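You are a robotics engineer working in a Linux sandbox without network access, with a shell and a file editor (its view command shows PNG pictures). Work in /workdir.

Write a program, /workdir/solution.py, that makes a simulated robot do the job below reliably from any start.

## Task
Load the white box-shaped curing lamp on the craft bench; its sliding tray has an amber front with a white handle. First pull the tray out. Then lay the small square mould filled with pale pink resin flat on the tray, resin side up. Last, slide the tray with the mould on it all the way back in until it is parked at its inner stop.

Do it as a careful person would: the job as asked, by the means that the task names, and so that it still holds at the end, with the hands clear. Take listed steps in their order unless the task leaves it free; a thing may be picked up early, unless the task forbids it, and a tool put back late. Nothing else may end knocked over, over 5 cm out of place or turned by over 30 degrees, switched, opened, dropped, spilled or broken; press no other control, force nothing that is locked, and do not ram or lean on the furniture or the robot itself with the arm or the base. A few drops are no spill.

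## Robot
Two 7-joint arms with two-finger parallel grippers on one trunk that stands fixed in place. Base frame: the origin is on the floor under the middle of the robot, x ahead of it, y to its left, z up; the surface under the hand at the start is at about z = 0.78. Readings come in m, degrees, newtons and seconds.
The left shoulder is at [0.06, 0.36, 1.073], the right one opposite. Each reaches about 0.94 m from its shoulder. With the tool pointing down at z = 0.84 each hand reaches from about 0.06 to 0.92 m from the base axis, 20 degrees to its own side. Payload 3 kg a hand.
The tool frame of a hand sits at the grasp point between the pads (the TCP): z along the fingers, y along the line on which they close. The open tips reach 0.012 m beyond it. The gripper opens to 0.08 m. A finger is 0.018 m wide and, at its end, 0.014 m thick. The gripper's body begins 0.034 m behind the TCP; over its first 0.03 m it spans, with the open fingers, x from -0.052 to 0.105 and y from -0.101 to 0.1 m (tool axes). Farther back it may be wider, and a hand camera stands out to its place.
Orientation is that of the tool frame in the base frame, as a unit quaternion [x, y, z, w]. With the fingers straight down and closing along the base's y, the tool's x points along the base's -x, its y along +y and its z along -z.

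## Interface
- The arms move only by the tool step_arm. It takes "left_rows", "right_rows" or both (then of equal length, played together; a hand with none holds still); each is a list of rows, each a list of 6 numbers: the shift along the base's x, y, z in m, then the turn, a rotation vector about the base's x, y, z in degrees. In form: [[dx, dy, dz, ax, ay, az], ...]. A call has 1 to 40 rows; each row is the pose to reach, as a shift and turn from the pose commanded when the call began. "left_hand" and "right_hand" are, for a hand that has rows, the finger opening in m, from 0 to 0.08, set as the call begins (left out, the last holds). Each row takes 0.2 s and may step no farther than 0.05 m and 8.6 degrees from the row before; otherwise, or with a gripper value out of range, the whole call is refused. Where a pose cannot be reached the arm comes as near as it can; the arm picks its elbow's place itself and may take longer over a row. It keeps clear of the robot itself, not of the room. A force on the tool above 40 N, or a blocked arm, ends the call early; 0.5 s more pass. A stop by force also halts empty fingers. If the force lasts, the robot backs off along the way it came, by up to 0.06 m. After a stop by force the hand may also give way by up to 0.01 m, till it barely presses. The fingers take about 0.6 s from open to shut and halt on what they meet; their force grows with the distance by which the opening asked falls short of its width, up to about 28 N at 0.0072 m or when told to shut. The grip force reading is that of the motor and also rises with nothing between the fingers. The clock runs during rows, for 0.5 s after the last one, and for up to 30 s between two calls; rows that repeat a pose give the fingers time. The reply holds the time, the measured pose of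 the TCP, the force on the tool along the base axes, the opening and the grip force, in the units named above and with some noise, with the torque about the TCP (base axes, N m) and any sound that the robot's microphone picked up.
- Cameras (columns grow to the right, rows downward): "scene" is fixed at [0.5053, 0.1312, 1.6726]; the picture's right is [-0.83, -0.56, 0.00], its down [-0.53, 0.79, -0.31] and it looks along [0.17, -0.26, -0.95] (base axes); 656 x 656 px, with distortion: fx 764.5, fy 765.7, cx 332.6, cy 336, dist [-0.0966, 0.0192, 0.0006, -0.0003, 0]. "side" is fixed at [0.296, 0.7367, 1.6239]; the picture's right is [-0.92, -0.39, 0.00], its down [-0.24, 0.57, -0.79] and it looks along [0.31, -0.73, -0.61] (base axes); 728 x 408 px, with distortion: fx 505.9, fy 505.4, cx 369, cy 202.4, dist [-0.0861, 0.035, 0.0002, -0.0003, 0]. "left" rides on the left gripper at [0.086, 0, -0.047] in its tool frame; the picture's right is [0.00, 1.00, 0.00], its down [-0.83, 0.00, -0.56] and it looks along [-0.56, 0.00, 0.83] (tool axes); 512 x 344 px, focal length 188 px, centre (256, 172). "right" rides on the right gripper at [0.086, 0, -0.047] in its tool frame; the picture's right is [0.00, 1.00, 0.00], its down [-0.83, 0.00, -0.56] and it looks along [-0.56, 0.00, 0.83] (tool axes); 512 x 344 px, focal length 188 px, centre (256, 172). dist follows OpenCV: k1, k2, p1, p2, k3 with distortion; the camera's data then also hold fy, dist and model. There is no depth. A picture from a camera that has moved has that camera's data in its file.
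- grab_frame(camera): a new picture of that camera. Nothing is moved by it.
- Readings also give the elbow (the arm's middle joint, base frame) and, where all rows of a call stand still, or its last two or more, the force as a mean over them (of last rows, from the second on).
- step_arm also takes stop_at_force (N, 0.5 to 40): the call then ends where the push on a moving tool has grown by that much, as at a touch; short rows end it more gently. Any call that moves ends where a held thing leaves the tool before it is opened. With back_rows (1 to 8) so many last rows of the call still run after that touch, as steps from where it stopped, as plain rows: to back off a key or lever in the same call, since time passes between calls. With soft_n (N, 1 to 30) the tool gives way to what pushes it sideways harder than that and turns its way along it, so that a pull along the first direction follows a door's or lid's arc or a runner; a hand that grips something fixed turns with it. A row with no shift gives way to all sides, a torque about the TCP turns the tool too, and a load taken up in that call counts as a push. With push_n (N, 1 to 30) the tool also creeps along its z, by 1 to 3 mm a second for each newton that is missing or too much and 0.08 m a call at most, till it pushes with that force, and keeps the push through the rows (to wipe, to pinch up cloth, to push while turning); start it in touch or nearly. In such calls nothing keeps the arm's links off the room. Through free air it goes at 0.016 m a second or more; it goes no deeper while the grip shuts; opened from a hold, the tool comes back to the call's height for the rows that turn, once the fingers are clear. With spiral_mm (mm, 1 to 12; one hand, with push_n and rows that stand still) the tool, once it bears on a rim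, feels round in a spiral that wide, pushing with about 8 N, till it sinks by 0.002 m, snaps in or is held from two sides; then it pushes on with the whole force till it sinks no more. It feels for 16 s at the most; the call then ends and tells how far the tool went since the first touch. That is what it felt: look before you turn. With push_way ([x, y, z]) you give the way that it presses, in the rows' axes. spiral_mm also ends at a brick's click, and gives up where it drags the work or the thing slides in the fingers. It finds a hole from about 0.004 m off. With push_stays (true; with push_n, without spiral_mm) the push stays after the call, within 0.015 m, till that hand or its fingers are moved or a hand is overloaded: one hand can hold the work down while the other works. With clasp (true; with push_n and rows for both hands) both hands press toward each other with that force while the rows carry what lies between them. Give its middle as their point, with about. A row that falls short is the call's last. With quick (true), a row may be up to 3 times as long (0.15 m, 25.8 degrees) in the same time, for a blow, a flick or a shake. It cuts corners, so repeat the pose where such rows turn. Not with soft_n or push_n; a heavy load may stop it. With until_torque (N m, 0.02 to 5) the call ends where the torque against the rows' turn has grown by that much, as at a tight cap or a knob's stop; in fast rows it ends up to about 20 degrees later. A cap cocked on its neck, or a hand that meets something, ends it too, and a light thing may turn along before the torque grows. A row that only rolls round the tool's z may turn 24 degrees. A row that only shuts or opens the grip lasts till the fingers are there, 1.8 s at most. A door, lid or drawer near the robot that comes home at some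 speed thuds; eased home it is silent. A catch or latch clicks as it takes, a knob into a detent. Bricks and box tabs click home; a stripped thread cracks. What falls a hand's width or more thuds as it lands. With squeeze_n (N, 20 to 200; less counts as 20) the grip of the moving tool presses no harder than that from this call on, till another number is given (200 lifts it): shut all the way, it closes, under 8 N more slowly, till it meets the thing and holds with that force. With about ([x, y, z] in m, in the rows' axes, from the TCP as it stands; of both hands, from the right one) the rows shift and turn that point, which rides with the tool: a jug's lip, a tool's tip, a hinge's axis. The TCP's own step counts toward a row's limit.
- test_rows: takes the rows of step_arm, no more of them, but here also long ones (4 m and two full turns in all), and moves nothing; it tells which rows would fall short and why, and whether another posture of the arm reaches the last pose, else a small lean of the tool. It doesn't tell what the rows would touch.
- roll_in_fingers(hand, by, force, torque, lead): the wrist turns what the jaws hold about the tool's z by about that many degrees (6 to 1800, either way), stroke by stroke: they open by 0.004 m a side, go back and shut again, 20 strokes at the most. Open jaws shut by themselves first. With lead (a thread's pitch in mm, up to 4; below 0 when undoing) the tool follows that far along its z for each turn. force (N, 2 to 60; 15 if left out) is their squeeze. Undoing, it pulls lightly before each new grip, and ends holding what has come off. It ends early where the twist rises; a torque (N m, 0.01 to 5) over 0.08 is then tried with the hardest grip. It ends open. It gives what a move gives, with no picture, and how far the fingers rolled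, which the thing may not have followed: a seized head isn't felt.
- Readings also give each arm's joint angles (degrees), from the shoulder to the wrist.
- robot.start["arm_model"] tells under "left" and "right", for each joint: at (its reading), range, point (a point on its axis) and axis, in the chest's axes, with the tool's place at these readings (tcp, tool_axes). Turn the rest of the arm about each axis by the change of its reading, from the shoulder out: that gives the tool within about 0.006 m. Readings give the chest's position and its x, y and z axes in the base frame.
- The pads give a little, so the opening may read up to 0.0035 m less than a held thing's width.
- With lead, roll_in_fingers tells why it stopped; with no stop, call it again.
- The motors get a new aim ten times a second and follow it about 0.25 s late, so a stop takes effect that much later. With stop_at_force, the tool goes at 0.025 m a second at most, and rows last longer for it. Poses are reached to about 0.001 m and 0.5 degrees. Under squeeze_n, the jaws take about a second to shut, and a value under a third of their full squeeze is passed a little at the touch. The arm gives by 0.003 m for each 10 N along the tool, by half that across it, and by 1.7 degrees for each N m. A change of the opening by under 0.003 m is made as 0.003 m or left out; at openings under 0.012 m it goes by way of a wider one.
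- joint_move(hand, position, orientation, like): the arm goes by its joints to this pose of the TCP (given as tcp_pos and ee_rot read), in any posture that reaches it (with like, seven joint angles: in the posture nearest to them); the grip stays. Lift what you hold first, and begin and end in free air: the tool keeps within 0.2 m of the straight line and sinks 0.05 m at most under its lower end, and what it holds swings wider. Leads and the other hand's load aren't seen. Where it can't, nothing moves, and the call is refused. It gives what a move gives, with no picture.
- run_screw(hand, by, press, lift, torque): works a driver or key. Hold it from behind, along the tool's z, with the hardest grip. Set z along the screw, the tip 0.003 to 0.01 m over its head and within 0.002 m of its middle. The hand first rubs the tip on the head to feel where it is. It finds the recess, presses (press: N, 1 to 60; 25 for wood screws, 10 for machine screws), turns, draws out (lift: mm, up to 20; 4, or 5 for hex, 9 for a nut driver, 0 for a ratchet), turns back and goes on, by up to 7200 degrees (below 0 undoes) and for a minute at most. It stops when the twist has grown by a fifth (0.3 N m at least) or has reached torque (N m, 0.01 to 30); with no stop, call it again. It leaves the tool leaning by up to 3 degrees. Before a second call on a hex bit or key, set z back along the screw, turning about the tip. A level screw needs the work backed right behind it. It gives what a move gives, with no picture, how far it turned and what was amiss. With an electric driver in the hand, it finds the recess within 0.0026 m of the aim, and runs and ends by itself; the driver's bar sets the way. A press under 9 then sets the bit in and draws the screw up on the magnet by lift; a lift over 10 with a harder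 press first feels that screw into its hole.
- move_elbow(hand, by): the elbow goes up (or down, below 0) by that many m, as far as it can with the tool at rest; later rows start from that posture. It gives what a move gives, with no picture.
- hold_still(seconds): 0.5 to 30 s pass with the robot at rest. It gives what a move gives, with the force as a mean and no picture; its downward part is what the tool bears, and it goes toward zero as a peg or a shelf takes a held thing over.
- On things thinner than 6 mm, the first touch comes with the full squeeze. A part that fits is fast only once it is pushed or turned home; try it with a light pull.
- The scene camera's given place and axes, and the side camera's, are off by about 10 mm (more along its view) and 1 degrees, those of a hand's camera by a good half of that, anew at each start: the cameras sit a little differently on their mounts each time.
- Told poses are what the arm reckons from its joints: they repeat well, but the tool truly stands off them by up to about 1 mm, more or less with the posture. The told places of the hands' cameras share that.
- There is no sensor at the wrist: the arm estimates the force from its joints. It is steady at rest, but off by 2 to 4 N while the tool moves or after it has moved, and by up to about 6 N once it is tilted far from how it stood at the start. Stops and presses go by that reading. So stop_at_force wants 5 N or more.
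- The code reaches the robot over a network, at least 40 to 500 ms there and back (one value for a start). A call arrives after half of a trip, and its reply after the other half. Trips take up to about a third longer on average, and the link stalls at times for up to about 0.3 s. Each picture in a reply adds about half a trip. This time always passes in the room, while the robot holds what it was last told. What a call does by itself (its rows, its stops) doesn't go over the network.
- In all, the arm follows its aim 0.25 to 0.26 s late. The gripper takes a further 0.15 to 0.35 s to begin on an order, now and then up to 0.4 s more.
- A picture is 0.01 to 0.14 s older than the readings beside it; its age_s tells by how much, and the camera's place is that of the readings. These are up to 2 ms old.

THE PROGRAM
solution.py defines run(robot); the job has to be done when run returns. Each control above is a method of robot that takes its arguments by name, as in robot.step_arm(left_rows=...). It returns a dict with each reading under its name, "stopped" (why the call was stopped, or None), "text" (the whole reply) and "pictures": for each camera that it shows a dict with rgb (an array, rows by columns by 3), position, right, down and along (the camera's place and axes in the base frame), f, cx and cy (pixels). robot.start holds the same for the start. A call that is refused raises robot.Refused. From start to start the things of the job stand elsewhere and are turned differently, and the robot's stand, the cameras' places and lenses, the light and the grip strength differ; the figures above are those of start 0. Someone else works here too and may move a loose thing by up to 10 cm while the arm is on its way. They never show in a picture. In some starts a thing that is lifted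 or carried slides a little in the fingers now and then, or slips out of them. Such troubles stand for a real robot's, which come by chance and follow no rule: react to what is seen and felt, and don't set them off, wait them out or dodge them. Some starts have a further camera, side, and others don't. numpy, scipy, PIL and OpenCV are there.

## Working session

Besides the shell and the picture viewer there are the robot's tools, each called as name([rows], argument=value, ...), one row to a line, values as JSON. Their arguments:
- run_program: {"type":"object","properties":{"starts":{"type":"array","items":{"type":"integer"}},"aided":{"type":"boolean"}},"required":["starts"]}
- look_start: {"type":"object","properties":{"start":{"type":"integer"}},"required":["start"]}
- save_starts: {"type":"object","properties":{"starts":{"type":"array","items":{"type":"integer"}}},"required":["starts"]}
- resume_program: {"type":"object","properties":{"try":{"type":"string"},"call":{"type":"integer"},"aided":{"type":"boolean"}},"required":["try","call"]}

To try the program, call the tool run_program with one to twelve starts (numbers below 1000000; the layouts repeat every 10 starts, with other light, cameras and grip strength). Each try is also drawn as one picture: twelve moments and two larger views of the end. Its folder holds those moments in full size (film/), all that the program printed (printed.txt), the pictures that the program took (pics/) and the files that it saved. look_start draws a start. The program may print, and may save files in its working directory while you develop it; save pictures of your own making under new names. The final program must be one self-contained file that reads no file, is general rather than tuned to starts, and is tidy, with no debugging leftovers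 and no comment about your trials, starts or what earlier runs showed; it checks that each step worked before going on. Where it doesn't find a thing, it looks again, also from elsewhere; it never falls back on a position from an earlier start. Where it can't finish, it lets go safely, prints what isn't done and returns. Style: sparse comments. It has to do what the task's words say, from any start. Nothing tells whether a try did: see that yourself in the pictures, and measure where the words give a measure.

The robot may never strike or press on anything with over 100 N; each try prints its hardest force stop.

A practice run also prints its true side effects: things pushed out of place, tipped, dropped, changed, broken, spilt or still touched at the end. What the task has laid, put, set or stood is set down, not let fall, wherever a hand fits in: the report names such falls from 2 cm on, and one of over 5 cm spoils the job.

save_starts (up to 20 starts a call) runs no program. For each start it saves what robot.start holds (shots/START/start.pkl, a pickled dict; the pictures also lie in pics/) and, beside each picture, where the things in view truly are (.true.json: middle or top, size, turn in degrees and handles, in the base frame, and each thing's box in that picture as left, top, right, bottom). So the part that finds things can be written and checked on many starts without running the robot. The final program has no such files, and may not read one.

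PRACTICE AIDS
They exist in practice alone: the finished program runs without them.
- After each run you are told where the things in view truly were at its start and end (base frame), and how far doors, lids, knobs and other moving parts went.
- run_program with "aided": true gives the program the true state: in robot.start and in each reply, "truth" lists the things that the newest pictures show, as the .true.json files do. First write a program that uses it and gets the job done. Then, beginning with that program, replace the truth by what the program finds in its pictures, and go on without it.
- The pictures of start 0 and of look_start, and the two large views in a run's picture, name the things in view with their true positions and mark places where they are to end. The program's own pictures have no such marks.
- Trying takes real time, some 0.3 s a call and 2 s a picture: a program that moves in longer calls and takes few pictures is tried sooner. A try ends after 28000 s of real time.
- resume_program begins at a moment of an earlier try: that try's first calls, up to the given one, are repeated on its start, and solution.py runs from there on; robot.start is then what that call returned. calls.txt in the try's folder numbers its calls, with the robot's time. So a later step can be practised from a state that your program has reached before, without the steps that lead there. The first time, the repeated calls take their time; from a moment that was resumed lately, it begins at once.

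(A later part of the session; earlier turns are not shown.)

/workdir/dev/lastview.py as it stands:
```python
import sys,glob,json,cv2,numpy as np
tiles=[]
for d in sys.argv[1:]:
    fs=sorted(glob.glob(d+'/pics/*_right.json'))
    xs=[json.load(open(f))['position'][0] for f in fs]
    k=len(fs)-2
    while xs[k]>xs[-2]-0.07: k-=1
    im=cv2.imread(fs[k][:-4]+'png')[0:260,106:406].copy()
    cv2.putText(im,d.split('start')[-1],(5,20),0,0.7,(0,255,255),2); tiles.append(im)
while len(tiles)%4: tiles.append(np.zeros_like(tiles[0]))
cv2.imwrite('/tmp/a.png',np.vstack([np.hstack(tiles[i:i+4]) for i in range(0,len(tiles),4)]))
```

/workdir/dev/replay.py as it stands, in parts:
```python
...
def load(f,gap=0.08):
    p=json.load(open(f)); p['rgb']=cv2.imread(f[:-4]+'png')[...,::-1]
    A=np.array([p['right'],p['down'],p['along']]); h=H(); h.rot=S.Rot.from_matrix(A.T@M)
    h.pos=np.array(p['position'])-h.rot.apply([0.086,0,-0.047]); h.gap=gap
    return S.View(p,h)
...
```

```bash
cd /workdir && cmp solution.py runs/047_start70/solution.py && echo same; python3 dev/lastview.py runs/047_* ; ls runs/047_start73 runs/047_start73/pics; cat runs/047_start73/printed.txt; grep -n "truth\|open(\|imwrite\|\.save\|pickle" solution.py
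```

```text
same
runs/047_start73:
calls.txt
film
film.png
pics
printed.txt
solution.py

runs/047_start73/pics:
000_left.json
000_left.png
000_right.json
000_right.png
000_scene.json
000_scene.png
000_side.json
000_side.png
007_right.json
007_right.png
009_right.json
009_right.png
017_right.json
017_right.png
019_right.json
019_right.png
022_right.json
022_right.png
024_right.json
024_right.png
027_right.json
027_right.png
029_right.json
029_right.png
032_right.json
032_right.png
038_right.json
038_right.png
040_right.json
040_right.png
045_right.json
045_right.png
053_right.json
053_right.png
055_right.json
055_right.png
059_right.json
059_right.png
061_right.json
061_right.png
066_right.json
066_right.png
073_right.json
073_right.png
076_right.json
076_right.png
090_right.json
090_right.png
092_right.json
092_right.png
094_right.json
094_right.png
096_right.json
096_right.png
101_right.json
101_right.png
109_right.json
109_right.png
111_right.json
111_right.png
118_right.json
118_right.png
127_right.json
127_right.png
129_right.json
129_right.png
137_right.json
137_right.png
139_right.json
139_right.png
141_right.json
141_right.png
144_right.json
144_right.png
146_right.json
146_right.png
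148_right.json
148_right.png
154_right.json
154_right.png
Setback: the mould is not where it was
Setback: stopped in row 8 (right hand): the held thing left the tool; the commanded pose is now the measured one
Done.
```

View /tmp/a.png

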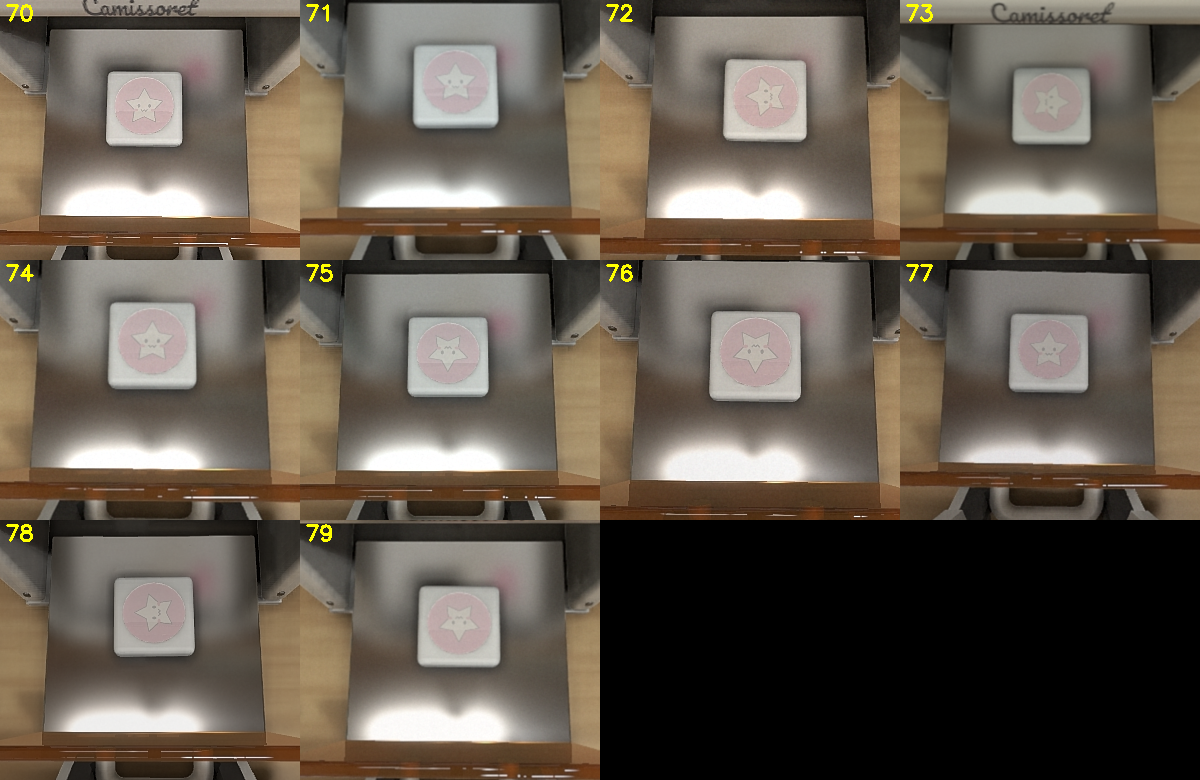

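View /workdir/runs/047_start73/film.png

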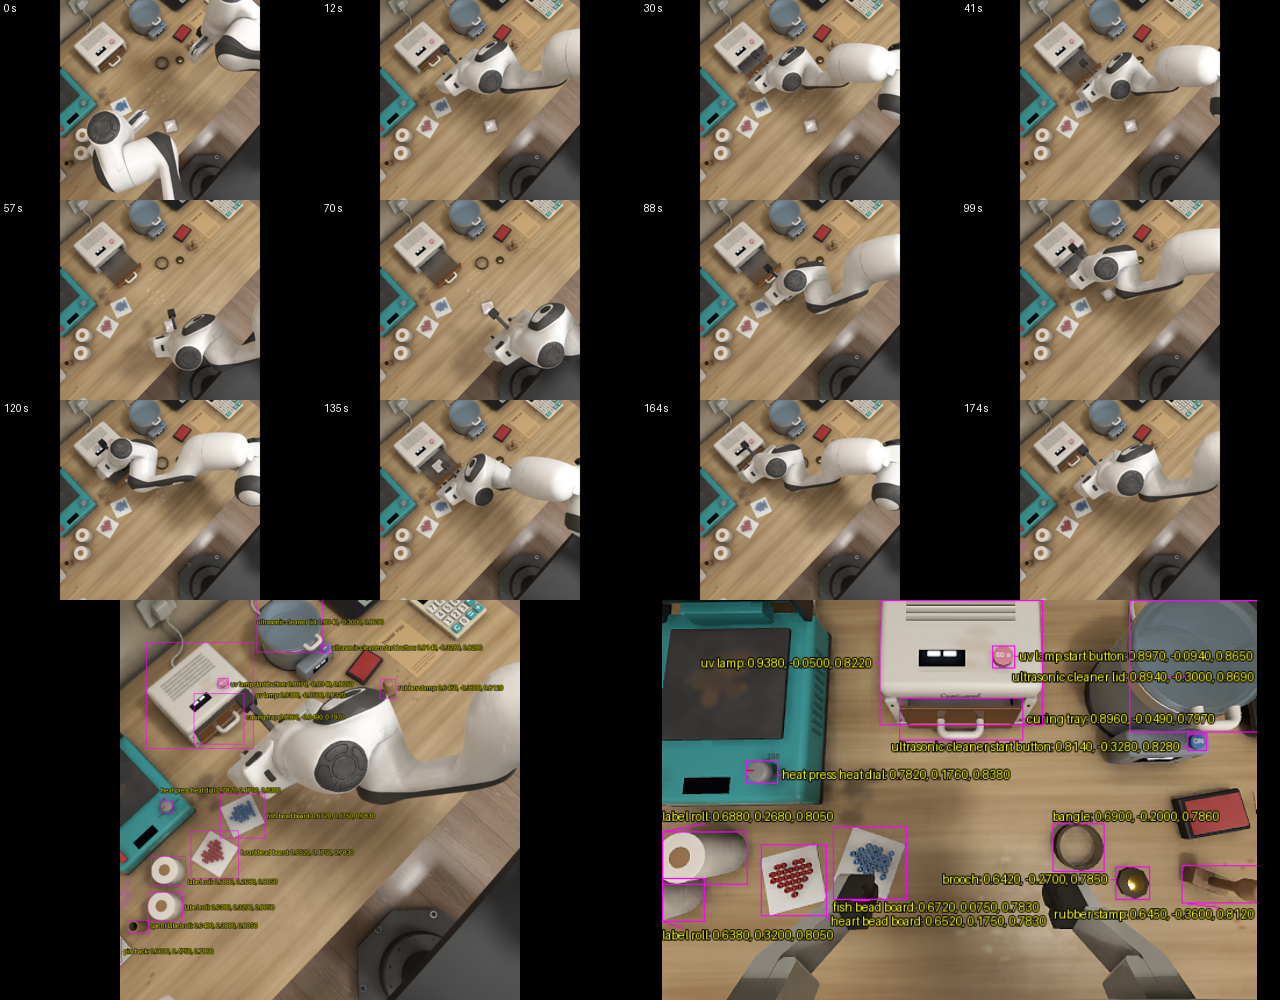

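```bash
cd /workdir && sed -n 76,96p runs/047_start73/calls.txt | cut -c1-420; python3 - <<'E'
import json
for n in ('076','090','092'):
    d=json.load(open(f'runs/047_start73/pics/{n}_right.json')); print(n,d.get('position'))
E
for d in runs/047_*; do echo "$d: $(tr '\n' '|' < $d/printed.txt)"; done; grep -n "#" solution.py | head -30
```

```text
76 96.5 s grab_frame
77 97.7 s step_arm
78 97.9 s grab_frame
79 99.2 s step_arm
80 99.5 s grab_frame
81 100.6 s step_arm
82 100.8 s test_rows
83 102.4 s step_arm
84 102.6 s grab_frame
85 103.1 s test_rows
86 103.3 s test_rows
87 103.6 s test_rows
88 103.8 s test_rows
89 104.1 s test_rows
90 105.4 s step_arm
91 105.7 s grab_frame
92 107.1 s step_arm
93 107.3 s grab_frame
94 109.0 s step_arm
95 111.4 s step_arm
96 113.9 s step_arm
076 [0.584, -0.1041, 0.9001]
090 [0.7506, -0.0485, 1.0333]
092 [0.7248, -0.0467, 0.942]
runs/047_start70: Done.|
runs/047_start71: Done.|
runs/047_start72: Done.|
runs/047_start73: Setback: the mould is not where it was|Setback: stopped in row 8 (right hand): the held thing left the tool; the commanded pose is now the measured one|Done.|
runs/047_start74: Done.|
runs/047_start75: Done.|
runs/047_start76: Setback: the mould is not where it was|Done.|
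runs/047_start77: Setback: the mould is not where it was|Done.|
runs/047_start78: Done.|
runs/047_start79: Done.|
8:# Lamp frame: origin on the bench under the middle of the front face, x into the lamp, z up.
17:# What is known is one vector: the hand camera's mounting error (shift, turn), the lamp's
18:# pose (x, y, z, yaw), how far the tray is out, and the mould's pose.
80:# A part is a convex body that is higher in its colour channel than what surrounds it.
497:# The low parts of the open gripper in tool axes: fingers, palm, motor box, camera.
504:# Tilts at which the hand fits between the tray's front and the lamp, each with the
505:# distance from the handle to the TCP that it needs.
515:# The length of a stroke and of its rows; a stiff tray gives best to slow ones.
729:        # Square to the outstretched arm, so that bearing down doesn't also shove the tray.
821:            # The lamp's pink button is mirrored in the tray, but without a sharp outline.
```

View /workdir/runs/047_start73/pics/096_right.png

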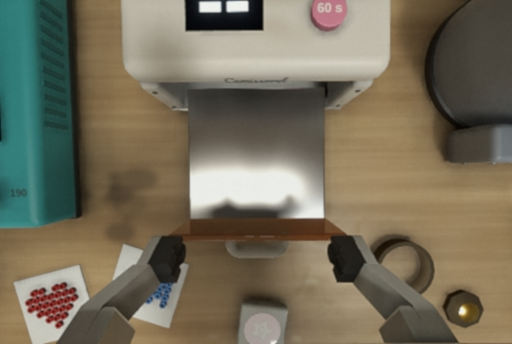

